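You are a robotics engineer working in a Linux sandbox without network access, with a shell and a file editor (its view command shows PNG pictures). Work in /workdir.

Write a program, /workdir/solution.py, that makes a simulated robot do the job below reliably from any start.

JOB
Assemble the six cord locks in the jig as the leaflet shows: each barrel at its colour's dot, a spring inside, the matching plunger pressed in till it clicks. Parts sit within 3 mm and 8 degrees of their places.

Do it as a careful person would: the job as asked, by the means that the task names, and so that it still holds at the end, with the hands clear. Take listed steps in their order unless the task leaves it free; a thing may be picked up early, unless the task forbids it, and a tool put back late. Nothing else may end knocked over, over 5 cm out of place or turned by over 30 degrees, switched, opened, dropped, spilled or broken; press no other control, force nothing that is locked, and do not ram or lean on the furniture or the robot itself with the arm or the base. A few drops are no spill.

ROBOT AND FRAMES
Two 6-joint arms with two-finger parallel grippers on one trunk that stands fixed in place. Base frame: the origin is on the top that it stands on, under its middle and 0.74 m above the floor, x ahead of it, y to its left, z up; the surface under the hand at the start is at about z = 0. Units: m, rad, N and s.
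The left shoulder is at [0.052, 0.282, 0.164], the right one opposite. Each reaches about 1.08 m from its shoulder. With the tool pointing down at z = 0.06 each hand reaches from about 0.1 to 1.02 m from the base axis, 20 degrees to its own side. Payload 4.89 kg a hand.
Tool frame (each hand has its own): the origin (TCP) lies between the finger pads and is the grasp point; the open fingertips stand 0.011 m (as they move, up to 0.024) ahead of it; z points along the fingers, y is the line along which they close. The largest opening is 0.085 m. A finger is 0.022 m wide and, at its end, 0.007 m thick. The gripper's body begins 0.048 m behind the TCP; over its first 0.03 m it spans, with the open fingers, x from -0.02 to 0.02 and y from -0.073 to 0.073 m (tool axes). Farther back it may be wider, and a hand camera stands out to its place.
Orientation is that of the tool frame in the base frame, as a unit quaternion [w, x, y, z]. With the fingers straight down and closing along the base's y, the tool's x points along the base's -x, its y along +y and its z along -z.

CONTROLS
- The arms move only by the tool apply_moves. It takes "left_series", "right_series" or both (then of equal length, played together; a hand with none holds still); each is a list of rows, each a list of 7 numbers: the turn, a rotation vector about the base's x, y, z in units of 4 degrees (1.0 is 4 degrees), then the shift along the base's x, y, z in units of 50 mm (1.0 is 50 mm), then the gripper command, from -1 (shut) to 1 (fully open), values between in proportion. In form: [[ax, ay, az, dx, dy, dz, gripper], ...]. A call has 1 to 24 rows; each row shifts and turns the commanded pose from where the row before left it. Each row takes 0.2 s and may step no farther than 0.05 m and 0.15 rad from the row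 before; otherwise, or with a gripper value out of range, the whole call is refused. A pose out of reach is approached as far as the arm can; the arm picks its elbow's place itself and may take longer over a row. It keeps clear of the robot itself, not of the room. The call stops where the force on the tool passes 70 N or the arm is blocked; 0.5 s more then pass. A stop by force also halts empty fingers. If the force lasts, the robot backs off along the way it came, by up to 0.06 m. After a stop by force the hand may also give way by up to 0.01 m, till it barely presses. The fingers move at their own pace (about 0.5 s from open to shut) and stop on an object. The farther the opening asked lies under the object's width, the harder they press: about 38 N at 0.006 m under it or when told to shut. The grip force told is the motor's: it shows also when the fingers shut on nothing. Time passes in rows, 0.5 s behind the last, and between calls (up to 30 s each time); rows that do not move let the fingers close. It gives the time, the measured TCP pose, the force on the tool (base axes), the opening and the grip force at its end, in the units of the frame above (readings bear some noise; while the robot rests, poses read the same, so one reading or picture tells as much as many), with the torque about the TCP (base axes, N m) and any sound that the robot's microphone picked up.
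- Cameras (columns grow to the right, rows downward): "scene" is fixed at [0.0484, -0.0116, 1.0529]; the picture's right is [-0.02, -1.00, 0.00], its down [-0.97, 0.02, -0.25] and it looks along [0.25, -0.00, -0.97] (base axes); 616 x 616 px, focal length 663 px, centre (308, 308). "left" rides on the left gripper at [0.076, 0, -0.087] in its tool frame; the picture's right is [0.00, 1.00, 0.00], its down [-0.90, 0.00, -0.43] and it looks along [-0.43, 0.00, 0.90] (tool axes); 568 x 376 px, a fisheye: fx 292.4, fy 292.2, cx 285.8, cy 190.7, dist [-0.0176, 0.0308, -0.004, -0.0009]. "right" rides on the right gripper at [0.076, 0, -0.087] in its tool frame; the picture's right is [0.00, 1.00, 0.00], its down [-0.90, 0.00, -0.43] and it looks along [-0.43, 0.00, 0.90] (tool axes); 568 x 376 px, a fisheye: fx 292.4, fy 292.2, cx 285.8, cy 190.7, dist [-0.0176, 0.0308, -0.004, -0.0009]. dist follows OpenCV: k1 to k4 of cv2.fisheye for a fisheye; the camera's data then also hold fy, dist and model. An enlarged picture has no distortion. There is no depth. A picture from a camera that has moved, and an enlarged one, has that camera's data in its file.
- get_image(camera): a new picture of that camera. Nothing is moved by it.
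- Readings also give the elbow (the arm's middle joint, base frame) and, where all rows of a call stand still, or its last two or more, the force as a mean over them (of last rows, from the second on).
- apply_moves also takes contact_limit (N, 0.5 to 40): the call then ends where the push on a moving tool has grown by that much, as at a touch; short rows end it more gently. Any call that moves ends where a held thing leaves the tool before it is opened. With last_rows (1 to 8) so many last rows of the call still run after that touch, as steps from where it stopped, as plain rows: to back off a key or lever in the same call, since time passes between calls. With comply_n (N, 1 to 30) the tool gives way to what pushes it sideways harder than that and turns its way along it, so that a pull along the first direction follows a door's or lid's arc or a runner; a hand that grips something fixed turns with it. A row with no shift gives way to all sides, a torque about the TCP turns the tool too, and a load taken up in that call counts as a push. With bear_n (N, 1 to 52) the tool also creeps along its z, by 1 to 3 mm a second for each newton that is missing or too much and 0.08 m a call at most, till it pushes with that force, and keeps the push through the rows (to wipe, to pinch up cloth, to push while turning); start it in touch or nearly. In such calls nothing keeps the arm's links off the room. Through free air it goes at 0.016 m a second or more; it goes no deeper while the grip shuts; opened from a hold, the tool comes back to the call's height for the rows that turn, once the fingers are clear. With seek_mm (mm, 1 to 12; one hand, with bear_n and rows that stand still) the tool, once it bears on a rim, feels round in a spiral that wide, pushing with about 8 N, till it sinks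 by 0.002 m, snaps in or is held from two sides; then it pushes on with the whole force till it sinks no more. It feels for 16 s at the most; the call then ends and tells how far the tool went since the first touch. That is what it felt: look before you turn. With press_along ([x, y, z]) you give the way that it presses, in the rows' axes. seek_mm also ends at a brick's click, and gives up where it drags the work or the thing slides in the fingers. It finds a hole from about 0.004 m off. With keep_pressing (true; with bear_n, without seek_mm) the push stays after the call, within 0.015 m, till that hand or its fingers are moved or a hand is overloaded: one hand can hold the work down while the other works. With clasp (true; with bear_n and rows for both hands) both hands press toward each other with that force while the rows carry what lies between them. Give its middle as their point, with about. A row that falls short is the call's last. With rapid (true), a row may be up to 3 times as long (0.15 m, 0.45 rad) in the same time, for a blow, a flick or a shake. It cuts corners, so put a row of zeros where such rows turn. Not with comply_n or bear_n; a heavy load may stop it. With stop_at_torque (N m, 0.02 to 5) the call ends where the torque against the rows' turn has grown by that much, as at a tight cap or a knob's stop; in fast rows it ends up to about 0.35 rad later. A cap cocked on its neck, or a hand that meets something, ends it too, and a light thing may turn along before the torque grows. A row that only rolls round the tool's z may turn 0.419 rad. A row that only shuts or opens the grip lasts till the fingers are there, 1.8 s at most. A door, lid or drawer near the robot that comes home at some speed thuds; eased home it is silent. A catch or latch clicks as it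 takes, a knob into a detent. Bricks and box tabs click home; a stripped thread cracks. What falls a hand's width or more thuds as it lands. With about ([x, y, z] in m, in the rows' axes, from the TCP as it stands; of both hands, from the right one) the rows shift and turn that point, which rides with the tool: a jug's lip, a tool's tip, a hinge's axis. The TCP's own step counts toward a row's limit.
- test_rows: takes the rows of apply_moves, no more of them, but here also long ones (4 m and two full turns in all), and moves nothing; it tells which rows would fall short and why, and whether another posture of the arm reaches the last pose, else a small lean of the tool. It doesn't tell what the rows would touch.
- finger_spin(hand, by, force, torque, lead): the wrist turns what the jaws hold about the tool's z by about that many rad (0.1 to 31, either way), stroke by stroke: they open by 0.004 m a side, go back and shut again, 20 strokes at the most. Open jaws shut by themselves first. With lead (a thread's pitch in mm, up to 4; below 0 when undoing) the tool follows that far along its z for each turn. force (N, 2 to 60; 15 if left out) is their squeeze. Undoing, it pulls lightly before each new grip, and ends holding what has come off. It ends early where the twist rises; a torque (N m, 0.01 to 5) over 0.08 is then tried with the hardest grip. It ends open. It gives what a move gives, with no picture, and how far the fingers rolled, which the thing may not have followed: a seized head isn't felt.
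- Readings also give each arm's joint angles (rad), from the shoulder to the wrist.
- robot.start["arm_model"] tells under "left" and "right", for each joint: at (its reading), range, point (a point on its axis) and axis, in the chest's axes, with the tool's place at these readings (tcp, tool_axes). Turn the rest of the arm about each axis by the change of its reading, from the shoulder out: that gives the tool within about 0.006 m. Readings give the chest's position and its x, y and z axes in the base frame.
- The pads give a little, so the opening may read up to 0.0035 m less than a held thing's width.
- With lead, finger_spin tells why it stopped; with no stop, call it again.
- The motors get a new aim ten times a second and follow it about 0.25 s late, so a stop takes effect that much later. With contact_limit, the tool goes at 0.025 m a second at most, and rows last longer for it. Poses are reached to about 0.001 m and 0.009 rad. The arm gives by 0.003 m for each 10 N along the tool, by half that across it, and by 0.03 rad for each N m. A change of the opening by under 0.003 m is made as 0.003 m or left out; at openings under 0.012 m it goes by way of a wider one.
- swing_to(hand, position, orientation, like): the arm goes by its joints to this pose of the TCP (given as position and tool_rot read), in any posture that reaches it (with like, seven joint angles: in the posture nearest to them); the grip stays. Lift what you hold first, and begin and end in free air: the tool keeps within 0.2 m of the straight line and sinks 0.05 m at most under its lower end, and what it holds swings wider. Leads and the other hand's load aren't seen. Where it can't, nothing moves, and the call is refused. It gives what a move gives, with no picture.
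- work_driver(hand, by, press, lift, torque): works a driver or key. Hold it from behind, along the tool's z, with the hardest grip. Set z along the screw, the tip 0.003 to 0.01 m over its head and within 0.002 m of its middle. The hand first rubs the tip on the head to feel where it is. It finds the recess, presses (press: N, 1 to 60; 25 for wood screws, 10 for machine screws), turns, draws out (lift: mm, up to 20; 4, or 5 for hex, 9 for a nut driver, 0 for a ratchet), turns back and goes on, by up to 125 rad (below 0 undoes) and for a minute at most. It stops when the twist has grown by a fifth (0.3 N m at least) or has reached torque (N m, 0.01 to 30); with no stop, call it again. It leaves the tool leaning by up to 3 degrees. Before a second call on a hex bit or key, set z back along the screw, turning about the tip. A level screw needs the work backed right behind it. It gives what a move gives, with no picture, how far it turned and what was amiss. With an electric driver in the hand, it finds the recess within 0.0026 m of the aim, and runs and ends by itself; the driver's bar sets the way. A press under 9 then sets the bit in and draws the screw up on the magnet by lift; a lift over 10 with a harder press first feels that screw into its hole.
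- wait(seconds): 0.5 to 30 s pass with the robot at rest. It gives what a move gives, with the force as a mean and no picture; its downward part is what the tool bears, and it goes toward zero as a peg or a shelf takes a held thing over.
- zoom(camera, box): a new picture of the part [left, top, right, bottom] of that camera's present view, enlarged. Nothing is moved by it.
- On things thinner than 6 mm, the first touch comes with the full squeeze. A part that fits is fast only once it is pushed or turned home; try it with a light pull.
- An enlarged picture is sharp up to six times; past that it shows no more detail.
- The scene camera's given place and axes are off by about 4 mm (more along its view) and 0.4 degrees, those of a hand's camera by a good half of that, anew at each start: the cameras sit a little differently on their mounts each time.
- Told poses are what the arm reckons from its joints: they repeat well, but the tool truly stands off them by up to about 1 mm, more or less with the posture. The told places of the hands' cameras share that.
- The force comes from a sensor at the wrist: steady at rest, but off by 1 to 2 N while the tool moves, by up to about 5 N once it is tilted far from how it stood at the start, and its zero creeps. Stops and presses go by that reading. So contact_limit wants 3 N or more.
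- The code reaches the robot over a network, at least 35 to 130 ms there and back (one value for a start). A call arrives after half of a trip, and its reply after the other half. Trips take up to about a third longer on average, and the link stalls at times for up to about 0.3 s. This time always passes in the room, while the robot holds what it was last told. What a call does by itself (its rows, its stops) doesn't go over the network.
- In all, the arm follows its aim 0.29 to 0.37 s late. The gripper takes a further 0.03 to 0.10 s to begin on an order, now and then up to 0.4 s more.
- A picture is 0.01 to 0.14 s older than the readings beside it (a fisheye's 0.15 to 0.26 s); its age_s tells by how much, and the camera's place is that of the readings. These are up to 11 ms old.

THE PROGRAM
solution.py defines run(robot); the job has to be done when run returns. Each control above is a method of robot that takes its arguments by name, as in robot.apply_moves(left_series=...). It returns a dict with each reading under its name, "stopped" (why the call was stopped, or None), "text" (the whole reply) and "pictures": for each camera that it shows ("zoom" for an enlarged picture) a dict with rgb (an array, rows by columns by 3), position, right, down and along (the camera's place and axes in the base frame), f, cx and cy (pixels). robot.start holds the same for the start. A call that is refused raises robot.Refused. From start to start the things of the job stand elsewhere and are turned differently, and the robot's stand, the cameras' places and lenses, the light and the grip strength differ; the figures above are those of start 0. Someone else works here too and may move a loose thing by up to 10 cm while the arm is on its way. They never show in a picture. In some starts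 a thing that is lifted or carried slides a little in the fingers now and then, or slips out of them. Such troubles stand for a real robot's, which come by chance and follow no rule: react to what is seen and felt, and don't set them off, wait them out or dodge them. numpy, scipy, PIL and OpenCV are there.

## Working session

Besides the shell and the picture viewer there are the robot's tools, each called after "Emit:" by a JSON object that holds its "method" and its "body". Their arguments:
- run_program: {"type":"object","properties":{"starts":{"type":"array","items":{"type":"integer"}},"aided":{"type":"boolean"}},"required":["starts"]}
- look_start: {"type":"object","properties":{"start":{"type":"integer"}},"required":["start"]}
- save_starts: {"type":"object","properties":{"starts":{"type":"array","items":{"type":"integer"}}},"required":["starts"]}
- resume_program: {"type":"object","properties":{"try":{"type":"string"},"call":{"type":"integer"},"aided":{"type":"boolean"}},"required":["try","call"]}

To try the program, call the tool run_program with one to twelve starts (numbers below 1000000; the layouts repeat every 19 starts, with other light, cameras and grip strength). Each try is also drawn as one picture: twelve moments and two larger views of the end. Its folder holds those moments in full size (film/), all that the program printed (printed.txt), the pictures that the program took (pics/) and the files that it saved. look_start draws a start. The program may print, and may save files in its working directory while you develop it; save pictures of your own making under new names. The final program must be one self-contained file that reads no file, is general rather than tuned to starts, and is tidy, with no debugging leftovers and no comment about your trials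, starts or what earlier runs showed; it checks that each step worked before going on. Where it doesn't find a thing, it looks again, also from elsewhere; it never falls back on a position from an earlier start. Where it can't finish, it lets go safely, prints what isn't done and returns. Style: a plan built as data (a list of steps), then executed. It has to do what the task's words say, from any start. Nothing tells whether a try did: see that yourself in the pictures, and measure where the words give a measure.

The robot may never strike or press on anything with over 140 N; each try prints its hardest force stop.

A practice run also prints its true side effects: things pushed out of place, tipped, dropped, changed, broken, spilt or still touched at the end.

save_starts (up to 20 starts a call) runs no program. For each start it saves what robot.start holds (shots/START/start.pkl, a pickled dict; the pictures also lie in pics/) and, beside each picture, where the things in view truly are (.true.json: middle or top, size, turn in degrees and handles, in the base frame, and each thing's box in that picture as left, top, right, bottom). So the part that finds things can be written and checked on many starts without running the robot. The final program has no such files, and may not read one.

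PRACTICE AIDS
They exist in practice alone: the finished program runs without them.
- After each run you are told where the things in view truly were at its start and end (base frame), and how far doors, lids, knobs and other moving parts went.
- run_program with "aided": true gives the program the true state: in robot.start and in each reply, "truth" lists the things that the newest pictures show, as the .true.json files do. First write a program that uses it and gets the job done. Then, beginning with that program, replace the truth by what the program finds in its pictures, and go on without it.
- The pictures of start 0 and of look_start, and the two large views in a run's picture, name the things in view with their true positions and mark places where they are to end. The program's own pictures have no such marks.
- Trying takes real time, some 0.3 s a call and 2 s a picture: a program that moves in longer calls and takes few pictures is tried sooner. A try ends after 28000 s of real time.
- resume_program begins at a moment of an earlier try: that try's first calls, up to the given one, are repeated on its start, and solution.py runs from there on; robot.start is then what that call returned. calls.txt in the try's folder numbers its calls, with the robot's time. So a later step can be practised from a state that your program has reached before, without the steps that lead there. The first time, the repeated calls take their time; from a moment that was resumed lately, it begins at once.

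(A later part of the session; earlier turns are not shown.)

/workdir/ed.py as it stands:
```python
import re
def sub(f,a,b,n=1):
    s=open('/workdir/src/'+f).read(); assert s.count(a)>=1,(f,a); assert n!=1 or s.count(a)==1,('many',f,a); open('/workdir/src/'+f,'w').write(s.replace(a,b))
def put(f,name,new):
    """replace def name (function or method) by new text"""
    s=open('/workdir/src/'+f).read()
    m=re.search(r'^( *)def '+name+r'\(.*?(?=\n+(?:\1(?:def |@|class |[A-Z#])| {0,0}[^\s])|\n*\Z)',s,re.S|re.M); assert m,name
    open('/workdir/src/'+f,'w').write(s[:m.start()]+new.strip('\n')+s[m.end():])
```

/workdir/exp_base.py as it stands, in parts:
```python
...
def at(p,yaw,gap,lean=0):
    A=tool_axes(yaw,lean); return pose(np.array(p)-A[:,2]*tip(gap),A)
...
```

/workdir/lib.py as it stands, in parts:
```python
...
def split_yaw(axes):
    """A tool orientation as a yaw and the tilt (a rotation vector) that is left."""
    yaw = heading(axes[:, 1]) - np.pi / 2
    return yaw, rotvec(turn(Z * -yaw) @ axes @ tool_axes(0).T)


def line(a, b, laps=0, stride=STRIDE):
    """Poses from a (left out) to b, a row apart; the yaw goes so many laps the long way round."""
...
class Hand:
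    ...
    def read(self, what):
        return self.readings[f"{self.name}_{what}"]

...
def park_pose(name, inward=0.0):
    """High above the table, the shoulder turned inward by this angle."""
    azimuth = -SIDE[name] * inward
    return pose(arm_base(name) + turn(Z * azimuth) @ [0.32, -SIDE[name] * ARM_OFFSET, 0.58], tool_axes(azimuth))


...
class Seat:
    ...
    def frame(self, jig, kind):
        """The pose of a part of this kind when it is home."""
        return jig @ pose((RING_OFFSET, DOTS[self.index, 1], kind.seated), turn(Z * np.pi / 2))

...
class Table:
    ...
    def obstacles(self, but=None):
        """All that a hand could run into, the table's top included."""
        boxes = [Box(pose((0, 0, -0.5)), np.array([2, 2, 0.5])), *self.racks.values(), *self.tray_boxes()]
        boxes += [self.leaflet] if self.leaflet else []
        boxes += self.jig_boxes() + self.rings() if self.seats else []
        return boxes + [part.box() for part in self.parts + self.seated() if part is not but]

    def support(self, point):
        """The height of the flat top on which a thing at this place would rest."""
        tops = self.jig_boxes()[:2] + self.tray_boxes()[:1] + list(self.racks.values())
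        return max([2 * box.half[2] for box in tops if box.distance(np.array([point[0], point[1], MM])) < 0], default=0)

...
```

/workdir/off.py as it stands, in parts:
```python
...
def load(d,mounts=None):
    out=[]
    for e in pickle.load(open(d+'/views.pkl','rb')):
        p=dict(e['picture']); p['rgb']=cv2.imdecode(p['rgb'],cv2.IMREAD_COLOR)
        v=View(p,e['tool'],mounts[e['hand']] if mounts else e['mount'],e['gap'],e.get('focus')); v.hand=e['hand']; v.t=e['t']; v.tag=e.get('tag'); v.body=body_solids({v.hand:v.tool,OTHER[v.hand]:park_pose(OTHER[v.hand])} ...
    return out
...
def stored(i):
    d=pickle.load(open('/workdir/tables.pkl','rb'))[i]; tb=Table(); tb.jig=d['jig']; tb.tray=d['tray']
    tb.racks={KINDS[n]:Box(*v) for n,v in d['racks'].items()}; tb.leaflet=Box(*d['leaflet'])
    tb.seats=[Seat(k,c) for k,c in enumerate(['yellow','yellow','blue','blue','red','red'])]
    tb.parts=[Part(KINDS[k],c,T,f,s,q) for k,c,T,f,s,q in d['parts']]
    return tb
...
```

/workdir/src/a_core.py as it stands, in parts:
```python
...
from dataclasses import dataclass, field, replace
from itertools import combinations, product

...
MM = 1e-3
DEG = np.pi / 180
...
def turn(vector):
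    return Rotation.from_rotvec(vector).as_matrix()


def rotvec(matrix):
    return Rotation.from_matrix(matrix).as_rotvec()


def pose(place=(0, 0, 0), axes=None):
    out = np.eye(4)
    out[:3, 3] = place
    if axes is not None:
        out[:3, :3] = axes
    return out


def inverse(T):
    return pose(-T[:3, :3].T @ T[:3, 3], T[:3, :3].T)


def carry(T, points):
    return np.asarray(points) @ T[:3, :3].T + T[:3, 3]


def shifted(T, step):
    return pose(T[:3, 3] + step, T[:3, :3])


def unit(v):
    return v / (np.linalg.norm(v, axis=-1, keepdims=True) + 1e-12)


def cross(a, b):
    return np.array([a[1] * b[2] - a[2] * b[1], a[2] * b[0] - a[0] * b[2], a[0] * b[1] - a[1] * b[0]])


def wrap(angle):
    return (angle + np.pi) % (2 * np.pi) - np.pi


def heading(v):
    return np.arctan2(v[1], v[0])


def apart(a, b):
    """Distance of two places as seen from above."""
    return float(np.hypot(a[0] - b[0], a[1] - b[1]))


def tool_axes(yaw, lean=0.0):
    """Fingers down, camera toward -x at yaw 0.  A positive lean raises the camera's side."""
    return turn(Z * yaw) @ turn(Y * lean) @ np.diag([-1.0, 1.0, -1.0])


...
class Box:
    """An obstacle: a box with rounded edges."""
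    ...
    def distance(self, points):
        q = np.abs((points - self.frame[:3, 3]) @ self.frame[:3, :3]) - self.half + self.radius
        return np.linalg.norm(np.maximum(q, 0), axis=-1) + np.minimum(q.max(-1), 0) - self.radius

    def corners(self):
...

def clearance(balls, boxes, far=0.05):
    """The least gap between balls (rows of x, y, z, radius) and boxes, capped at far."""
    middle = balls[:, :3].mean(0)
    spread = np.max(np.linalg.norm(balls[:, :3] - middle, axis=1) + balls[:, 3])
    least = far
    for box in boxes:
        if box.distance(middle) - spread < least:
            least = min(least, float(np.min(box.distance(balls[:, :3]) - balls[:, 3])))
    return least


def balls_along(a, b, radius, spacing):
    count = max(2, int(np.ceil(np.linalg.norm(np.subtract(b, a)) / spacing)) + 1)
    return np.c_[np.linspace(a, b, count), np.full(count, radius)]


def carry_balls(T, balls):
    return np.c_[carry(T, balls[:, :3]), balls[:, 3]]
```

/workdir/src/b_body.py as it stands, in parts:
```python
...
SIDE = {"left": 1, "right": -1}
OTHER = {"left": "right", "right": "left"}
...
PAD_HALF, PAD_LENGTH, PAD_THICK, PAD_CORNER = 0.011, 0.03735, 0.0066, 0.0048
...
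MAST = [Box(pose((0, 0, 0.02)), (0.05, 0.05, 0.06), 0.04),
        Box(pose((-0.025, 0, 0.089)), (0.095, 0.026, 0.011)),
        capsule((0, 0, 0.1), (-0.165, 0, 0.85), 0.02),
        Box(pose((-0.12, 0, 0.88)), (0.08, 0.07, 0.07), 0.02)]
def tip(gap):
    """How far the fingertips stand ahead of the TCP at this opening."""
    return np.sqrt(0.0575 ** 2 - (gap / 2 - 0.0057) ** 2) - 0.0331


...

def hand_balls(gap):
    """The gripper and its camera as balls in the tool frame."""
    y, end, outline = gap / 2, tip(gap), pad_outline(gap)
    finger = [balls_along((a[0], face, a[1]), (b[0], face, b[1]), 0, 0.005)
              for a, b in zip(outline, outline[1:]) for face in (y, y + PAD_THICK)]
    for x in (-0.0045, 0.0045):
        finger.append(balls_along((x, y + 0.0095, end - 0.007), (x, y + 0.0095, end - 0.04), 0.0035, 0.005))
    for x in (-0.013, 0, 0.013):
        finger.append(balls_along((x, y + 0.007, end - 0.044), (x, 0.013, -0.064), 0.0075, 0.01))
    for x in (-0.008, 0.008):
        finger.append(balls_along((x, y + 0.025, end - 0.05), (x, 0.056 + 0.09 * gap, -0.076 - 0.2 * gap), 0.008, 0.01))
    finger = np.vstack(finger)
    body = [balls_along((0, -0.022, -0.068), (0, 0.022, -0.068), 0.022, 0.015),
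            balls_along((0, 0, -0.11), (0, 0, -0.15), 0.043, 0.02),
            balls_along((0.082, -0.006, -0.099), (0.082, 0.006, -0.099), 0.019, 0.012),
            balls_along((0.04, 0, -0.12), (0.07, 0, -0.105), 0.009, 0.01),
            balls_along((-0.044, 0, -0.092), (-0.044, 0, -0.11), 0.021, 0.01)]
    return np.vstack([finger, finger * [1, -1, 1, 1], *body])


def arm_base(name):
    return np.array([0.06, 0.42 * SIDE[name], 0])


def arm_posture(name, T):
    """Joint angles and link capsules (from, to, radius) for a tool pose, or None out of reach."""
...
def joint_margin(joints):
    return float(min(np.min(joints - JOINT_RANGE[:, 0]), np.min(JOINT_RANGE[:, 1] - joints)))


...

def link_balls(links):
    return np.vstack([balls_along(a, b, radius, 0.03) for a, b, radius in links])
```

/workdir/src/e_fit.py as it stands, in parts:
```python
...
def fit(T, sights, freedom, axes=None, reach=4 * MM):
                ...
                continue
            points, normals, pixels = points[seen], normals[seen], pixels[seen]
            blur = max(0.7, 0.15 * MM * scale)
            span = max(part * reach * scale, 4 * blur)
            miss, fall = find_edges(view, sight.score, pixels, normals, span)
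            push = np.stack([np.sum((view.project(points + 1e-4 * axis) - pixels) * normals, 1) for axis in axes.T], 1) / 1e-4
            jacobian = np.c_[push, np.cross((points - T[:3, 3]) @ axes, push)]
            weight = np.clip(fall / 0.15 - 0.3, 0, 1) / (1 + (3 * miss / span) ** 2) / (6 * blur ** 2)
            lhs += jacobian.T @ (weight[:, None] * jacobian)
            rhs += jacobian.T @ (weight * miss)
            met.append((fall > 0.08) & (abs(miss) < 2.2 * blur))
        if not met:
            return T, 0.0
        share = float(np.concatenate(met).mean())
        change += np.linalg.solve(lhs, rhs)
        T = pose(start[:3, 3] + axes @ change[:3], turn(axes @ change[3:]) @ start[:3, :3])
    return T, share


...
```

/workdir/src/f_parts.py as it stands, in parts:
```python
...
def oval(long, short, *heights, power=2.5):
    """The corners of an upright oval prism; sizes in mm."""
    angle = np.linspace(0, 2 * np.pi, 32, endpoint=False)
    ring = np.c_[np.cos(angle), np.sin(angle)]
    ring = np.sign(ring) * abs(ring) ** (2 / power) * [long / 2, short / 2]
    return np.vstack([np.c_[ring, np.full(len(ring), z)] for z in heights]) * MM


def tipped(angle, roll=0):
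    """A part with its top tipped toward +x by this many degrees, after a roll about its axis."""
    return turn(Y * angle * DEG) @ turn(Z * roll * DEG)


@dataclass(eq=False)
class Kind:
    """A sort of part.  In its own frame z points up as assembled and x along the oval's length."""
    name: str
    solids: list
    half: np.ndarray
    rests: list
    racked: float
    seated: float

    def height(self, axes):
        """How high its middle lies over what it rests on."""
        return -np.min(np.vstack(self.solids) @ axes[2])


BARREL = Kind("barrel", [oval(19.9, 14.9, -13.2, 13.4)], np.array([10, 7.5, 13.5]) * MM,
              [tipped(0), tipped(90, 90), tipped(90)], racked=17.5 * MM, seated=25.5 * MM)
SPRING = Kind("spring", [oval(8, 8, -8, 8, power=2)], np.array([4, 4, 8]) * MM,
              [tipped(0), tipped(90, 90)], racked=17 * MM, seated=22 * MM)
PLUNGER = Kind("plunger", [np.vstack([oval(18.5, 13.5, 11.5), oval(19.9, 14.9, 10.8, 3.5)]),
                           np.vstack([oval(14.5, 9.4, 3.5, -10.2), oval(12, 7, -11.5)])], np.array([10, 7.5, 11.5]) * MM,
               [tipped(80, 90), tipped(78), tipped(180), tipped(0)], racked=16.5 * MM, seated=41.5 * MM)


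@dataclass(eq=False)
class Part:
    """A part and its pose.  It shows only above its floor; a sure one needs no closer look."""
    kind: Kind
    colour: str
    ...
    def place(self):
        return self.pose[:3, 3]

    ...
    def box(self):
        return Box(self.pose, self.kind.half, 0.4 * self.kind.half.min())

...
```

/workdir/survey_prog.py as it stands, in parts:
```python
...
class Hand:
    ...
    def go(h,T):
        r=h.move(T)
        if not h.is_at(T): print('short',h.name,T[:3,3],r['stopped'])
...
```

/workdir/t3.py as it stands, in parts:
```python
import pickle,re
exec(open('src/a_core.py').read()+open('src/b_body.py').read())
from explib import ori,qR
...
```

View /workdir/v/a.png

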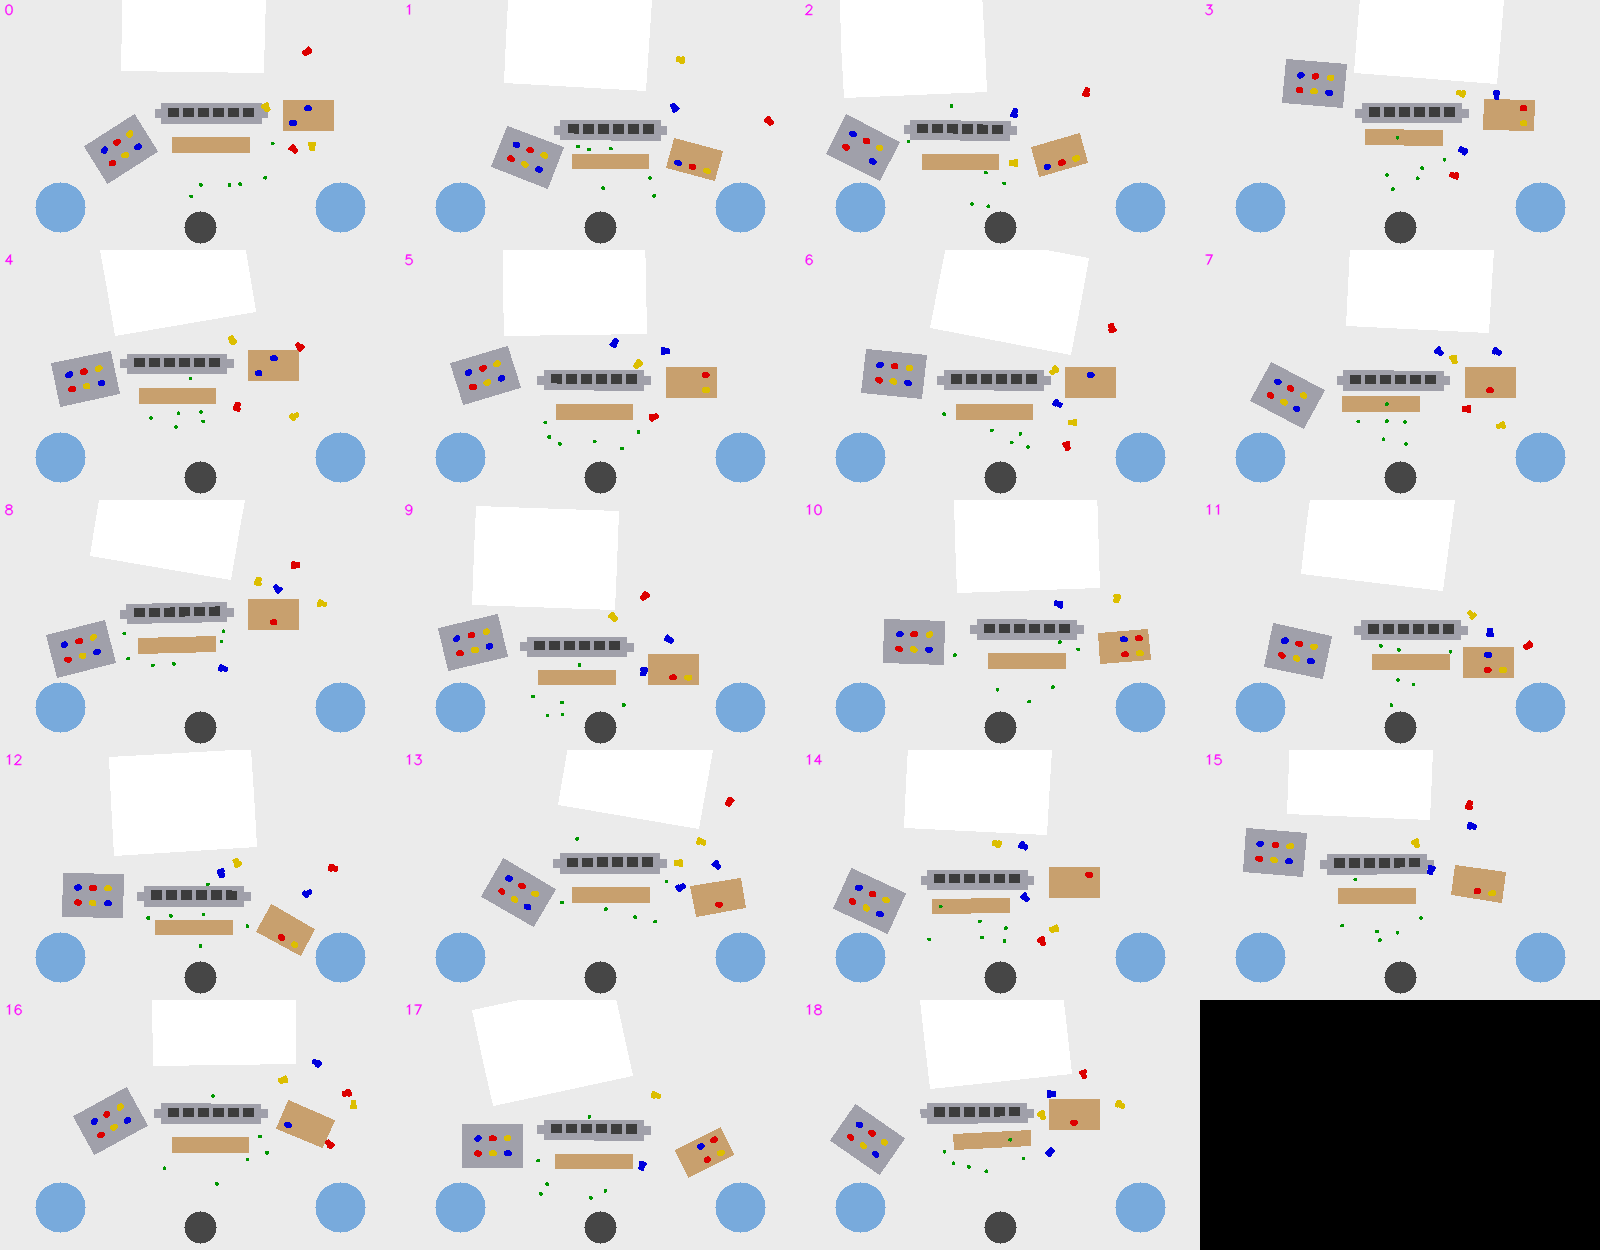

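```bash
cd /workdir && python3 - <<'EOF'
from ed import *
sub('a_core.py','from itertools','from functools import lru_cache\nfrom itertools')
put('a_core.py','clearance','''
class Crowd:
    """Many boxes, asked all at once."""

    def __init__(self, boxes):
        self.frames = np.array([box.frame for box in boxes])
        self.halves = np.array([box.half for box in boxes])[:, None]
        self.radii = np.array([box.radius for box in boxes])[:, None]

    def distances(self, points, which=slice(None)):
        frames, radii = self.frames[which], self.radii[which]
        q = np.abs((points - frames[:, None, :3, 3]) @ frames[:, :3, :3]) - self.halves[which] + radii[..., None]
        return np.linalg.norm(np.maximum(q, 0), axis=-1) + np.minimum(q.max(-1), 0) - radii

    def clearance(self, balls, far=0.03):
        """The least gap to these balls (rows of x, y, z, radius), capped at far."""
        middle = (balls[:, :3].min(0) + balls[:, :3].max(0)) / 2
        spread = np.max(np.linalg.norm(balls[:, :3] - middle, axis=1) + balls[:, 3])
        near = self.distances(middle)[:, 0] < spread + far
        return float(np.min(self.distances(balls[:, :3], near) - balls[:, 3], initial=far))
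''')
sub('a_core.py','''        q = np.abs((points - self.frame[:3, 3]) @ self.frame[:3, :3]) - self.half + self.radius
        return np.linalg.norm(np.maximum(q, 0), axis=-1) + np.minimum(q.max(-1), 0) - self.radius
''','''        return Crowd([self]).distances(points)[0].reshape(np.shape(points)[:-1])
''')
sub('b_body.py','def hand_balls(gap):','@lru_cache(maxsize=None)\ndef hand_balls(gap):')
put('b_body.py','link_balls','''
def link_balls(links):
    share = np.linspace(0, 1, 9)[:, None]
    return np.vstack([np.c_[a + share * (b - a), np.full(len(share), radius)] for a, b, radius in links])


def link_gap(balls, links):
    """The least gap between balls and links."""
    gaps = []
    for a, b, radius in links:
        share = np.clip((balls[:, :3] - a) @ (b - a) / ((b - a) @ (b - a)), 0, 1)
        gaps.append(np.min(np.linalg.norm(balls[:, :3] - a - share[:, None] * (b - a), axis=1) - balls[:, 3]) - radius)
    return min(gaps)
''')
sub('e_fit.py','''            lhs += jacobian.T @ (weight[:, None] * jacobian)
            rhs += jacobian.T @ (weight * miss)
''','''            # Blur makes a whole outline seem a little wider or narrower; that says nothing of its distance.
            swell = weight / (weight.sum() + (0.3 * MM * scale) ** -2)
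            lhs += jacobian.T @ (weight[:, None] * (jacobian - swell @ jacobian))
            rhs += jacobian.T @ (weight * (miss - swell @ miss))
''')
sub('f_parts.py','''    """A sort of part.  In its own frame z points up as assembled and x along the oval's length."""
    name: str
    solids: list
    half: np.ndarray
    rests: list
    racked: float
    seated: float
''','''    """A sort of part.  In its own frame z points up as assembled and x along the oval's length."""
    name: str
    solids: list
    half: np.ndarray
    rests: list         # the ways in which it can rest on a flat top
    racked: float       # the height of its middle in its tray or rack
    seated: float       # and in the jig
    handle: tuple       # the stretch of its axis that the pads should hold
    drops: tuple        # how far above its seat it may be let go
    mouth: float        # the height of the rim that it goes through
''')
s=open('src/f_parts.py').read()
a=s.index('BARREL = Kind'); b=s.index('@dataclass(eq=False)\nclass Part')
s=s[:a]+'''BARREL = Kind("barrel", [oval(19.9, 14.9, -13.2, 13.4)], np.array([10, 7.5, 13.5]) * MM,
              [tipped(0), tipped(90, 90), tipped(90)], racked=17.5 * MM, seated=25.5 * MM,
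              handle=(2 * MM, 13 * MM), drops=(0,), mouth=22 * MM)
SPRING = Kind("spring", [oval(8, 8, -8, 8, power=2)], np.array([4, 4, 8]) * MM,
              [tipped(0), tipped(90, 90)], racked=17 * MM, seated=22 * MM,
              handle=(2.5 * MM, 8 * MM), drops=(14 * MM, 15.5 * MM, 17 * MM, 18.5 * MM), mouth=39 * MM)
PLUNGER = Kind("plunger", [np.vstack([oval(18.5, 13.5, 11.5), oval(19.9, 14.9, 10.8, 3.5)]),
                           np.vstack([oval(14.5, 9.4, 3.5, -10.2), oval(12, 7, -11.5)])], np.array([10, 7.5, 11.5]) * MM,
               [tipped(80, 90), tipped(78), tipped(180), tipped(0)], racked=16.5 * MM, seated=41.5 * MM,
               handle=(3.5 * MM, 11 * MM), drops=(1 * MM, 2.5 * MM), mouth=39 * MM)


'''+s[b:]
open('src/f_parts.py','w').write(s)
EOF
cat > src/h_plan.py <<'EOF'


# ---------------------------------------------------------------- planning routes and grasps

HOVER = 0.035
LEANS = np.array([0, 10, 20, 30, 35, 40, 45, 50, 55, 60]) * DEG
PAD_SPOTS = list(product(np.array([0, 2.5, -2.5, 5, -5, 7, -7, 8.5, -8.5]) * MM, np.array([2.5, 3.2, 4, 5.5, 7.5]) * MM))
PAD_FACE = Box(pose((0, 0, -PAD_LENGTH / 2)), np.array([PAD_HALF, 1, PAD_LENGTH / 2]), PAD_CORNER)


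def crowding(room, least, ample):
    """The cost of having only this much room: none if it is ample, endless under the least."""
    return np.inf if room < least else 3 * (max(0.0, ample - room) / (ample - least)) ** 2


class Room:
    """The free space of one arm while the other is parked."""

    def __init__(self, table, name, but=None):
        self.name = name
        self.things = Crowd(table.obstacles(but))
        parked = park_pose(OTHER[name])
        self.other = arm_posture(OTHER[name], parked)[1] + [(parked[:3, 3] + 0.06 * Z, parked[:3, 3] + 0.1 * Z, 0.11)]
        self.fixed = Crowd(MAST + ([table.leaflet] if table.leaflet else []))

    def for_fingers(self, T, gap, load=None):
        """The gap between the things on the table and the hand with its load."""
        balls = hand_balls(round(gap, 3))
        return self.things.clearance(carry_balls(T, balls if load is None else np.vstack([balls, load])), 0.01)

    def for_arm(self, T, gap):
        """The room that the arm has to spare, toward the robot, the leaflet, the table and its joints' ends."""
        posture = arm_posture(self.name, T)
        if posture is None or joint_margin(posture[0]) < 0.02:
            return -1.0
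        joints, links = posture
        hand, arm = carry_balls(T, hand_balls(round(gap, 3))), link_balls(links[3:])
        both = np.vstack([hand, arm])
        return min(0.1 * joint_margin(joints), link_gap(hand, links[:5]) - 0.015, link_gap(link_balls(links[6:]), links[:3]) - 0.035,
                   link_gap(both, self.other) - 0.015, self.fixed.clearance(both) - 0.003, self.things.clearance(arm, 0.05) - 0.02)

    def arm_cost(self, T, gap):
        cost = crowding(self.for_arm(T, gap), 0.002, 0.02)
        return cost if cost == np.inf or self.for_arm(shifted(T, HOVER * Z), gap) > 0.002 else np.inf

    def route(self, start, end, gap, load=None):
        """Poses from start to end that keep clear of everything, low and direct if that can be; or None."""
        tightest = min(0.0, self.for_arm(start, gap))

        def leg(a, b, margin):
            for laps in (0, -np.sign(wrap(split_yaw(b[:3, :3])[0] - split_yaw(a[:3, :3])[0]))):
                poses = line(a, b, laps)
                if all(self.for_arm(T, gap) >= tightest and self.for_fingers(T, gap, load) > margin for T in poses):
                    return poses + [b]

        def raised(T, level):
            return shifted(T, max(0, level - T[2, 3]) * Z)

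        middle = (start[:3, 3] + end[:3, 3]) / 2
        for detour, level in product(([], [start[:3, 3]], [end[:3, 3]], *([(x, y, 0)] for x in (0.26, 0.18, 0.34) for y in
                                      (middle[1], 0.6 * start[1, 3], 0.6 * end[1, 3], 0))), (0.085, 0.11, 0.15, 0.22, 0.32, 0.45)):
            stops = [start, raised(start, level)]
            stops += [raised(pose((*place[:2], 0), T[:3, :3]), level) for place in detour for T in (start, end)]
            stops += [raised(end, level), end]
            poses = []
            for k, (a, b) in enumerate(zip(stops, stops[1:])):
                more = [] if np.allclose(a, b) else leg(a, b, -1 if k in (0, len(stops) - 2) else 0.008)
                if more is None:
                    break
                poses += more
            else:
                return poses


@dataclass
class Grasp:
    """A way to take a part, and the pose in which to let it go again."""
    cost: float = np.inf
    hand: str = None
    tool: np.ndarray = None
    held: np.ndarray = None
    width: float = 0.0
    opening: float = 0.0
    goal: np.ndarray = None
    direct: bool = True


def lean_cost(axes):
    """Leaning costs; a tool that lies too flat or on its side will not do."""
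    lean = np.arccos(np.clip(-axes[2, 2], -1, 1))
    return (lean / (45 * DEG)) ** 2 if lean < 62 * DEG and abs(axes[2, 1]) < 0.25 else np.inf


def stances(part):
    """The tool orientations from which the jaws can close on a part: cost, the part's pose, tool axes, width."""
    axis = part.pose[:3, 2]
    standing = abs(axis[2]) > 0.9
    count = 24 if standing and part.kind is SPRING else 4
    first = heading(part.pose[:3, 0] if standing else axis)
    for k, lean in product(range(count), np.r_[LEANS, -LEANS[1:]]):
        axes, own = tool_axes(first + 2 * np.pi * k / count, lean), part.pose
        endwise = abs(axes[:, 1] @ axis) > 0.7
        if part.kind is SPRING and not endwise:
            up = axis if axis @ axes[:, 2] < 0 else -axis
            across = unit(cross(axes[:, 1], up))
            own = pose(part.place, np.c_[across, cross(up, across), up])
        width = np.ptp(np.vstack(part.kind.solids) @ own[:3, :3].T @ axes[:, 1])
        yield lean_cost(axes) + 10 * width + endwise, own, axes, width


def pad_holds(kind, own, axes, width):
    """The tool poses that put the part's handle between the pads, with their costs, the firmest first."""
    stretch = np.linspace(*kind.handle, 12)
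    spine = (np.outer(stretch - stretch.mean(), own[:3, 2])) @ axes
    holds = []
    for aside, depth in PAD_SPOTS:
        held = np.clip(-PAD_FACE.distance(spine + [aside, 0, -depth]) / (2 * MM), 0, 1).mean()
        if held > 0.4:
            tool = pose(carry(own, Z * stretch.mean()) - axes @ [aside, 0, tip(width) - depth], axes)
            holds.append((4 * (1 - held) ** 2 + 0.5 * (aside / (8 * MM)) ** 2 + 20 * depth, tool))
    return sorted(holds, key=lambda hold: hold[0])


class Planner:
    """Finds the grasp that suits both where a part is and where it has to go."""

    def __init__(self, table, part, busy, failed):
        self.table, self.part, self.busy, self.failed = table, part, busy, failed
        self.rooms = {name: Room(table, name, part) for name in SIDE}
        self.fingers = self.rooms[busy].for_fingers

    def grasp(self, part, goals, drops):
        """The cheapest grasp that brings the part to one of the goals (cost, pose), or at most a drop above it."""
        options = []
        for cost, own, axes, width in stances(part):
            cost += 2 * sum(np.linalg.norm(rotvec(axes @ T[:3, :3].T)) < 25 * DEG and apart(T[:3, 3], part.place) < 0.04
                            for T in self.failed)
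            ends = [(extra + lean_cost(goal[:3, :3] @ own[:3, :3].T @ axes), goal) for extra, goal in goals]
            ends = [end for end in ends if end[0] < np.inf]
            if ends:
                options.append((cost + min(end[0] for end in ends), cost, own, axes, width, ends))
        best = Grasp()
        for bound, cost, own, axes, width, ends in sorted(options, key=lambda option: option[0]):
            if bound >= best.cost:
                break
            holds = pad_holds(part.kind, own, axes, width)
            arms = []
            for name, room in self.rooms.items():
                at_part = room.arm_cost(holds[0][1], width) + 0.6 * (name != self.busy)
                if at_part + bound < best.cost:
                    arms += [(at_part + extra + room.arm_cost(shifted(goal, drops[0] * Z) @ inverse(own) @ holds[0][1], width), name, goal)
                             for extra, goal in ends]
            arm_cost, name, goal = min(arms, key=lambda arm: arm[0], default=(np.inf, None, None))
            for hold_cost, tool in holds:
                so_far = cost + arm_cost + hold_cost
                if so_far >= best.cost:
                    break
                taking, opening = self.taking(tool, width)
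                if so_far + taking < best.cost:
                    held = inverse(tool) @ own
                    leaving, drop = min((crowding(self.fingers(shifted(goal, drop * Z) @ inverse(held), width), 0.7 * MM, 2 * MM) / 3
                                         + 200 * (drop - drops[0]), drop) for drop in drops)
                    end = shifted(goal, drop * Z)
                    if so_far + taking + leaving < best.cost and all(self.rooms[name].arm_cost(T, width) < np.inf for T in (tool, end @ inverse(held))):
                        best = Grasp(so_far + taking + leaving, name, tool, held, width, opening, end)
        return best

    def taking(self, tool, width):
        """The cost of the tightness round the fingers at this pose, and the opening to come down with."""
        low = carry_balls(tool, hand_balls(round(width, 3)))
        over = np.min(low[:, 2] - low[:, 3]) - self.table.support(tool[:3, 3] + tip(width) * tool[:3, 2])
        shut = self.fingers(tool, width)
        if shut < 0.7 * MM:
            return np.inf, 0.0
        return min((extra + crowding(min(shut, self.fingers(tool, width + spare)) + (3 * MM if shut > over - 0.2 * MM > 0 and self.fingers(tool, width + spare) > over - 0.2 * MM else 0), 0.7 * MM, 4 * MM), width + spare)
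                   for extra, spare in ((0, 12 * MM), (0.3, 8 * MM), (1, 5 * MM)))

    def to_seat(self, part, seat):
        home = seat.frame(self.table.jig, part.kind)
        quarters = range(4) if part.kind is SPRING else (0, 2)
        goals = [(0.8 * (k % 2), home @ pose(axes=turn(Z * k * np.pi / 2))) for k in quarters]
        return self.grasp(part, goals, part.kind.drops)

    def free_spots(self):
        """Places on the bare table with room all round, the handiest first."""
        grid = np.array(list(product(np.arange(0.13, 0.5, 0.02), np.arange(-0.36, 0.37, 0.02), [0.012])))
        room = Crowd(self.table.obstacles(self.part)[1:] + MAST).distances(grid).min(0)
        hubs = np.min([np.linalg.norm(grid - arm_base(name), axis=1) for name in SIDE], 0)
        cost = 0.5 * np.linalg.norm(grid - self.part.place, axis=1) - 6 * np.minimum(room, 0.05) - np.minimum(hubs, 0.3)
        spots = []
        for k in np.argsort(cost):
            if room[k] > 0.03 and all(apart(grid[k], spot) > 0.07 for spot in spots):
                spots.append(grid[k] * [1, 1, 0])
        return spots

    def to_table(self, seat):
        """The grasp that lays the part down where, and so that, it is better to take."""
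        kind, now = self.part.kind, self.part.pose[:3, :3]
        attitudes = [(0, now)] + [(1.5, axes) for axes in kind.rests[:2] if abs(axes[2, 2] - now[2, 2]) > 0.5]
        fallback = Grasp()
        for spot in self.free_spots()[:8]:
            goals = []
            for (extra, axes), yaw in product(attitudes, np.arange(8) * np.pi / 4):
                axes = turn(Z * (yaw - heading(axes[:, 0] if abs(axes[2, 2]) > 0.9 else axes[:, 2]))) @ axes
                laid = replace(self.part, pose=pose(spot + Z * kind.height(axes), axes), floor=0.0)
                goals.append((extra + min(self.to_seat(laid, seat).cost, 20), laid.pose))
            best = replace(self.grasp(self.part, goals, (0,)), direct=False)
            fallback = min(fallback, best, key=lambda grasp: grasp.cost)
            if best.cost < 8:
                break
        return fallback

    def plan(self, seat):
        direct = self.to_seat(self.part, seat)
        if direct.cost < 6:
            return direct
        staged = self.to_table(seat)
        return direct if direct.cost < staged.cost + 2 else staged
EOF
cat > t_plan.py <<'EOF'
exec(open('off.py').read())
def desc(T):
    y,t=split_yaw(T[:3,:3]); return f"{wrap(y)/DEG:.0f}/{t[1]/DEG:.0f}"
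def simulate(i,verbose=False):
    tb=stored(i); busy='left'; at={n:park_pose(n) for n in SIDE}; out=[]; worst=0
    for kind in (BARREL,SPRING,PLUNGER):
        for seat in tb.seats:
            c=[p for p in tb.parts if p.kind is kind and p.colour in (seat.colour,'steel')]
            if not c: out.append('missing'); seat.holds.append(kind); continue
            part=c[0]
            for n in range(3):
                t0=time.time(); g=Planner(tb,part,busy,[]).plan(seat); dt=time.time()-t0
                if g.cost==np.inf: out.append(f'NONE {part} {part.place*1000}'); break
                if g.hand!=busy:
                    if Room(tb,busy).route(at[busy],park_pose(busy),0.03) is None: out.append('NOPARK')
                    at[busy]=park_pose(busy); busy=g.hand
                R=Room(tb,busy,part); end=g.goal@inverse(g.held); t0=time.time()
                r1=R.route(at[busy],shifted(g.tool,HOVER*Z),g.opening); load=carry_balls(g.held,balls_along(-Z*0.004,Z*0.004,0.01,0.01))
                r2=R.route(shifted(g.tool,HOVER*Z),shifted(end,0.025*Z),g.width,load); dr=time.time()-t0
                at[busy]=shifted(end,HOVER*Z)
                s=f"{kind.name[0]}{seat.index}{g.hand[0].upper()} c{g.cost:.1f} {desc(g.tool)}>{desc(end)} o{(g.opening-g.width)*1000:.0f} h{(g.held@np.r_[0,0,np.mean(kind.handle),1])[0]*1000:.0f},{(tip(g.width)-(g.held@np.r_[0,0,np.mean(kind.handle),1])[2])*1000:.1f} {'' if g.direct else 'STAGE'+str((g.goal[:2,3]*1000).round())} r{len(r1) if r1 else 'NO'},{len(r2) if r2 else 'NO'} t{dt:.1f},{dr:.1f}"
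                if verbose or not g.direct or g.cost>4 or not r1 or not r2 or dt+dr>3: out.append(s+f' @{(part.place[:2]*1000).round()}')
                if g.direct: break
                part.pose=g.goal
            tb.parts.remove(part); seat.holds.append(kind)
    return out
if __name__=='__main__':
    v='-v' in sys.argv
    for i in [int(a) for a in sys.argv[1:] if a!='-v'] or range(19):
        print(i,*simulate(i,v),sep='\n   ',flush=True)
EOF
python3 t_plan.py 0 -v
```

```text
0
   b0L c0.4 -72/10>-90/10 o12 h0,7.5  r17,15 t0.1,0.0 @[216. 226.]
   b1L c0.3 -36/0>-90/0 o12 h0,7.5  r15,13 t0.1,0.0 @[279. 212.]
   b2L c0.5 144/-10>90/-10 o12 h0,7.5  r35,15 t0.1,0.1 @[231. 288.]
   b3L c0.3 126/0>90/0 o12 h0,7.5  r12,11 t0.1,0.0 @[241. 188.]
   b4L c0.7 108/-20>90/-20 o12 h-0,5.5  r13,12 t0.1,0.0 @[192. 264.]
   b5L c0.4 126/-10>90/-10 o12 h0,7.5  r9,10 t0.1,0.0 @[254. 251.]
   s0L c0.8 -135/0>90/0 o12 h0,3.2  r34,32 t7.0,0.1 @[ 129. -119.]
   s1L c1.5 -75/-20>90/-20 o12 h5,3.2  r27,24 t6.6,0.1 @[ 148. -194.]
   s2L c0.8 -135/0>90/0 o12 h0,3.2  r32,32 t13.9,0.1 @[ 251. -217.]
   s3L c1.5 15/20>90/20 o12 h-5,3.2  r13,13 t4.8,0.0 @[92. 28.]
   s4L c0.8 0/0>90/0 o12 h0,3.2  r15,15 t7.2,0.0 @[126. -87.]
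   s5L c1.1 0/10>90/10 o12 h-5,3.2  r15,15 t4.9,0.0 @[127.  -1.]
   p0L c1.9 0/40>-0/-40 o12 h-2,4.0  r15,13 t0.1,0.0 @[ 242. -335.]
   p1L c3.9 -60/10>90/10 o12 h9,3.2 STAGE[ 430. -220.] r13,24 t2.4,0.0 @[ 359. -198.]
   p1L c1.9 -180/40>-0/-40 o12 h-3,4.0  r39,31 t0.1,0.1 @[ 430. -220.]
   p2L c0.3 90/0>90/0 o12 h0,5.5  r16,11 t0.1,0.0 @[ 313. -277.]
   p3L c0.3 90/0>90/0 o12 h0,5.5  r10,13 t0.1,0.0 @[ 357. -322.]
   p4L c1.9 45/40>-0/-40 o12 h-3,4.0  r11,18 t0.1,0.1 @[ 234. -280.]
   p5R c2.5 120/-40>180/40 o12 h3,4.0  r19,19 t0.1,0.1 @[ 527. -320.]
```

```bash
cd /workdir && python3 - <<'EOF'
from ed import *
sub('h_plan.py','PAD_SPOTS = list(product(np.array([0, 2.5, -2.5, 5, -5, 7, -7, 8.5, -8.5]) * MM, np.array([2.5, 3.2, 4, 5.5, 7.5]) * MM))',
 'PAD_SPOTS = np.array(list(product([0, 2.5, -2.5, 5, -5, 7, -7, 8.5, -8.5], [0], [-2.5, -3.2, -4, -5.5, -7.5]))) * MM')
put('h_plan.py','pad_holds','''
def pad_holds(kind, own, axes, width):
    """The tool poses that put the part's handle between the pads, with their costs, the firmest first."""
    handle = carry(own, np.outer(np.linspace(*kind.handle, 12), Z))
    middle = handle.mean(0)
    covered = np.clip(-PAD_FACE.distance(((handle - middle) @ axes + PAD_SPOTS[:, None]).reshape(-1, 3)) / (2 * MM), 0, 1)
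    covered = covered.reshape(len(PAD_SPOTS), -1).mean(1)
    costs = 4 * (1 - covered) ** 2 + 0.5 * (PAD_SPOTS[:, 0] / (8 * MM)) ** 2 - 20 * PAD_SPOTS[:, 2]
    return [(costs[k], pose(middle - axes @ (PAD_SPOTS[k] + tip(width) * Z), axes)) for k in np.argsort(costs) if covered[k] > 0.4]
''')
put('h_plan.py','taking','''
    def taking(self, tool, width):
        """The cost of the tightness round the fingers at this pose, and the opening to come down with."""
        options = [(np.inf, 0.0)]
        for extra, spare in ((0, 12 * MM), (0.3, 8 * MM), (1, 5 * MM)):
            gaps = (width, width + spare)
            if min(options)[0] > extra and all(self.fingers(tool, gap) > 0.7 * MM for gap in gaps):
                beside = min(self.fingers(shifted(tool, 2.5 * MM * Z), gap) for gap in gaps)
                options.append((extra + crowding(beside, 0.7 * MM, 3.5 * MM), width + spare))
        return min(options)
''')
sub('h_plan.py','            if bound >= best.cost:\n','            if bound + 0.8 >= best.cost:\n')
sub('h_plan.py','at_part = room.arm_cost(holds[0][1], width) + 0.6 * (name != self.busy)','at_part = room.arm_cost(holds[0][1], width) + 0.3 * (name != self.busy) - 1.5 * min(0, SIDE[name] * part.place[1])')
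EOF
timeout 570 python3 t_plan.py
```

```text
0
   s2R c0.9 -135/0>90/0 o12 h0,3.2  r32,32 t3.4,0.1 @[ 251. -217.]
   p1R c3.6 120/0>45/-0 o12 h-7,2.5 STAGE[ 430. -220.] r19,15 t2.2,0.0 @[ 359. -198.]
1
   s0R c1.1 -60/-10>90/-10 o12 h5,3.2  r24,22 t5.3,0.1 @[  94. -161.]
   s5R c0.9 0/0>90/0 o12 h0,3.2  r15,15 t3.8,0.0 @[242.  67.]
2
   missing
   s0R c4.6 30/45>89/45 o12 h-5,3.2  rNO,NO t3.7,2.8 @[63. 37.]
   s3R c1.1 -180/0>89/0 o12 h5,3.2  r15,15 t4.5,0.0 @[164.  44.]
   s4R c1.3 135/0>89/0 o12 h2,3.2  r9,9 t8.1,0.0 @[257. 276.]
   s5R c1.0 0/0>89/0 o12 h0,3.2  r15,15 t9.0,0.0 @[364. 147.]
3
   s0L c1.0 -75/0>90/0 o12 h-0,3.2  r12,24 t8.5,0.1 @[ 202. -132.]
   s4L c0.9 -75/0>90/0 o12 h0,3.2  r24,24 t3.1,0.1 @[177. -65.]
   p2L c2.7 -120/0>90/0 o12 h-0,2.5 STAGE[ 230. -180.] r19,32 t0.3,0.1 @[ 230. -187.]
   p3R c2.8 0/0>-90/0 o12 h0,2.5 STAGE[ 430. -340.] r16,17 t0.3,0.0 @[ 396. -288.]
   p5R c2.6 -105/0>0/0 o12 h-0,2.5 STAGE[ 170. -140.] r28,19 t0.5,0.1 @[ 155. -161.]
4
   b1L c0.9 -180/-10>180/-10 o12 h0,7.5  r39,NO t0.1,0.7 @[272. 342.]
   p5R c3.2 -45/0>0/0 o12 h-0,2.5 STAGE[ 430. -320.] r15,11 t1.2,0.0 @[ 392. -296.]
5
   b5L c0.6 -180/-10>180/-10 o12 h-0,7.5  r17,NO t0.1,0.9 @[271. 382.]
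   s0L c1.0 -135/0>90/0 o12 h0,3.2  r13,32 t7.0,0.1 @[ 135. -114.]
   s4L c1.0 -135/0>90/0 o12 h0,3.2  r32,32 t5.7,0.1 @[121. 154.]
   s5L c1.0 -75/0>90/0 o12 h0,3.2  r24,24 t6.2,0.1 @[164. 166.]
6
   s4L c0.9 -135/0>90/0 o12 h0,3.2  r32,32 t3.5,0.1 @[189. 169.]
   missing
   p0R c3.1 -90/-10>-45/-10 o12 h0,2.5 STAGE[ 150. -140.] r17,11 t0.4,0.0 @[ 164. -215.]
7
   s1R c1.1 0/0>90/0 o12 h0,3.2  r15,15 t3.0,0.0 @[114.  51.]
   s3R c1.0 -135/0>90/0 o12 h0,3.2  r20,20 t9.1,0.1 @[167. 127.]
   p0R c4.3 105/35>135/35 o12 h-2,3.2 STAGE[ 170. -140.] r15,9 t0.5,0.0 @[ 154. -300.]
8
   s0R c0.9 0/0>91/0 o12 h-0,3.2  r17,15 t3.1,0.0 @[190.  80.]
   s3R c1.0 -135/0>91/0 o12 h-0,3.2  r20,20 t8.0,0.1 @[185. 143.]
   s4R c1.1 -135/0>91/0 o12 h0,3.2  r20,20 t6.4,0.1 @[206. 217.]
   s5L c1.1 -135/0>91/0 o12 h0,3.2  r20,32 t10.0,0.1 @[281. 229.]
9
   s0L c1.1 -135/0>90/0 o12 h0,3.2  r20,32 t5.0,0.1 @[ 38. 114.]
   s4L c1.1 -75/10>90/10 o12 h-5,3.2  r24,24 t5.1,0.1 @[ 35. 159.]
   s5L c1.3 -75/10>-90/10 o12 h-5,3.2  r24,7 t3.1,0.0 @[ 92. 202.]
   p1R c5.1 45/-10>-45/-10 o12 h0,2.5 STAGE[ 330. -100.] r10,17 t0.9,0.0 @[330. -38.]
   p3R c3.9 75/0>90/-0 o12 h8,3.2 STAGE[ 270. -160.] r14,8 t2.5,0.0 @[ 166. -129.]
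10
   s0R c1.1 -75/-10>90/-10 o12 h5,3.2  r26,24 t5.5,0.1 @[ 120. -157.]
   s1R c1.1 45/10>90/10 o12 h-5,3.2  r10,9 t7.1,0.0 @[ 233. -233.]
   s2R c1.0 0/0>90/0 o12 h-5,3.2  r15,15 t5.2,0.0 @[ 255. -178.]
   s5R c1.0 0/0>90/0 o12 h-0,3.2  r15,15 t8.7,0.0 @[216. 137.]
11
   s0R c1.0 150/0>90/0 o12 h-5,3.2  r13,11 t6.6,0.0 @[ 226. -150.]
   s1R c5.2 15/50>90/50 o12 h-5,4.0  rNO,NO t4.4,4.1 @[66. 27.]
   s5R c0.9 0/0>90/0 o12 h0,3.2  r15,15 t3.1,0.0 @[244.  59.]
   p3L c5.2 -180/20>-0/-60 o12 h-0,3.2  r37,31 t0.0,0.1 @[ 285. -269.]
12
   s2R c1.0 0/0>90/0 o12 h3,3.2  r15,15 t6.7,0.0 @[184.  89.]
   s4R c1.0 0/0>90/0 o12 h5,3.2  r15,15 t6.4,0.0 @[278. -22.]
   s5R c1.1 -135/0>90/0 o12 h0,3.2  r20,20 t8.2,0.1 @[177. 157.]
   p3L c2.4 15/0>-135/-0 o12 h-0,2.5 STAGE[330. -60.] r28,24 t0.6,0.1 @[311. -63.]
13
   s0L c1.1 135/0>90/0 o12 h0,3.2  r45,43 t6.2,0.1 @[ 167. -164.]
   s1L c1.0 -135/0>90/0 o12 h0,3.2  r32,32 t2.9,0.1 @[ 180. -104.]
   s2L c1.1 -135/0>90/0 o12 h-0,3.2  r32,32 t10.0,0.1 @[ 287. -198.]
14
   s3R c0.9 0/0>90/0 o12 h0,3.2  r15,15 t3.4,0.0 @[167.  62.]
   s4L c1.8 -60/10>90/10 o12 h-5,3.2  r18,22 t3.0,0.0 @[113. 214.]
   p0L c2.9 -75/0>0/0 o12 h0,2.5 STAGE[ 170. -140.] r24,15 t0.5,0.0 @[ 144. -160.]
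15
   s4L c1.1 -75/10>90/10 o12 h-5,3.2  r24,24 t5.1,0.1 @[155. 175.]
   p3R c3.7 75/0>90/-0 o12 h-7,2.5 STAGE[ 250. -100.] r15,7 t2.5,0.0 @[320. -92.]
16
   s0L c1.0 0/0>90/0 o12 h-0,3.2  r17,15 t6.9,0.0 @[ 203. -141.]
   s1L c1.1 -135/0>90/0 o12 h0,3.2  r32,32 t8.4,0.1 @[ 223. -200.]
   s2L c1.1 -135/0>90/0 o12 h-0,3.2  r32,32 t10.3,0.1 @[ 272. -178.]
   p5L c3.1 -135/0>-90/-0 o12 h-0,2.5 STAGE[ 410. -360.] r25,11 t0.3,0.0 @[ 249. -387.]
17
   s3L c1.4 -75/10>90/10 o12 h-5,3.2  r18,24 t4.3,0.0 @[100. 179.]
   s4L c1.1 -75/10>90/10 o12 h-5,3.2  r24,24 t5.8,0.1 @[129. 160.]
   s5L c1.1 -75/0>90/0 o12 h0,3.2  r24,24 t7.5,0.1 @[200. 187.]
18
   s4R c1.0 -135/0>90/0 o12 h0,3.2  r20,20 t7.3,0.1 @[192. 141.]
   s5R c1.1 0/0>90/0 o12 h0,3.2  r15,15 t8.3,0.0 @[226. 168.]
   p1R c4.1 30/35>0/-45 o5 h-2,2.5  r14,17 t0.4,0.1 @[ 335. -124.]
   p3R c3.3 -180/0>0/0 o12 h0,2.5 STAGE[ 410. -100.] r26,28 t2.6,0.1 @[ 399. -153.]
   p5R c2.9 15/0>-90/-0 o12 h0,2.5 STAGE[ 450. -260.] r14,19 t0.5,0.0 @[ 458. -250.]
```

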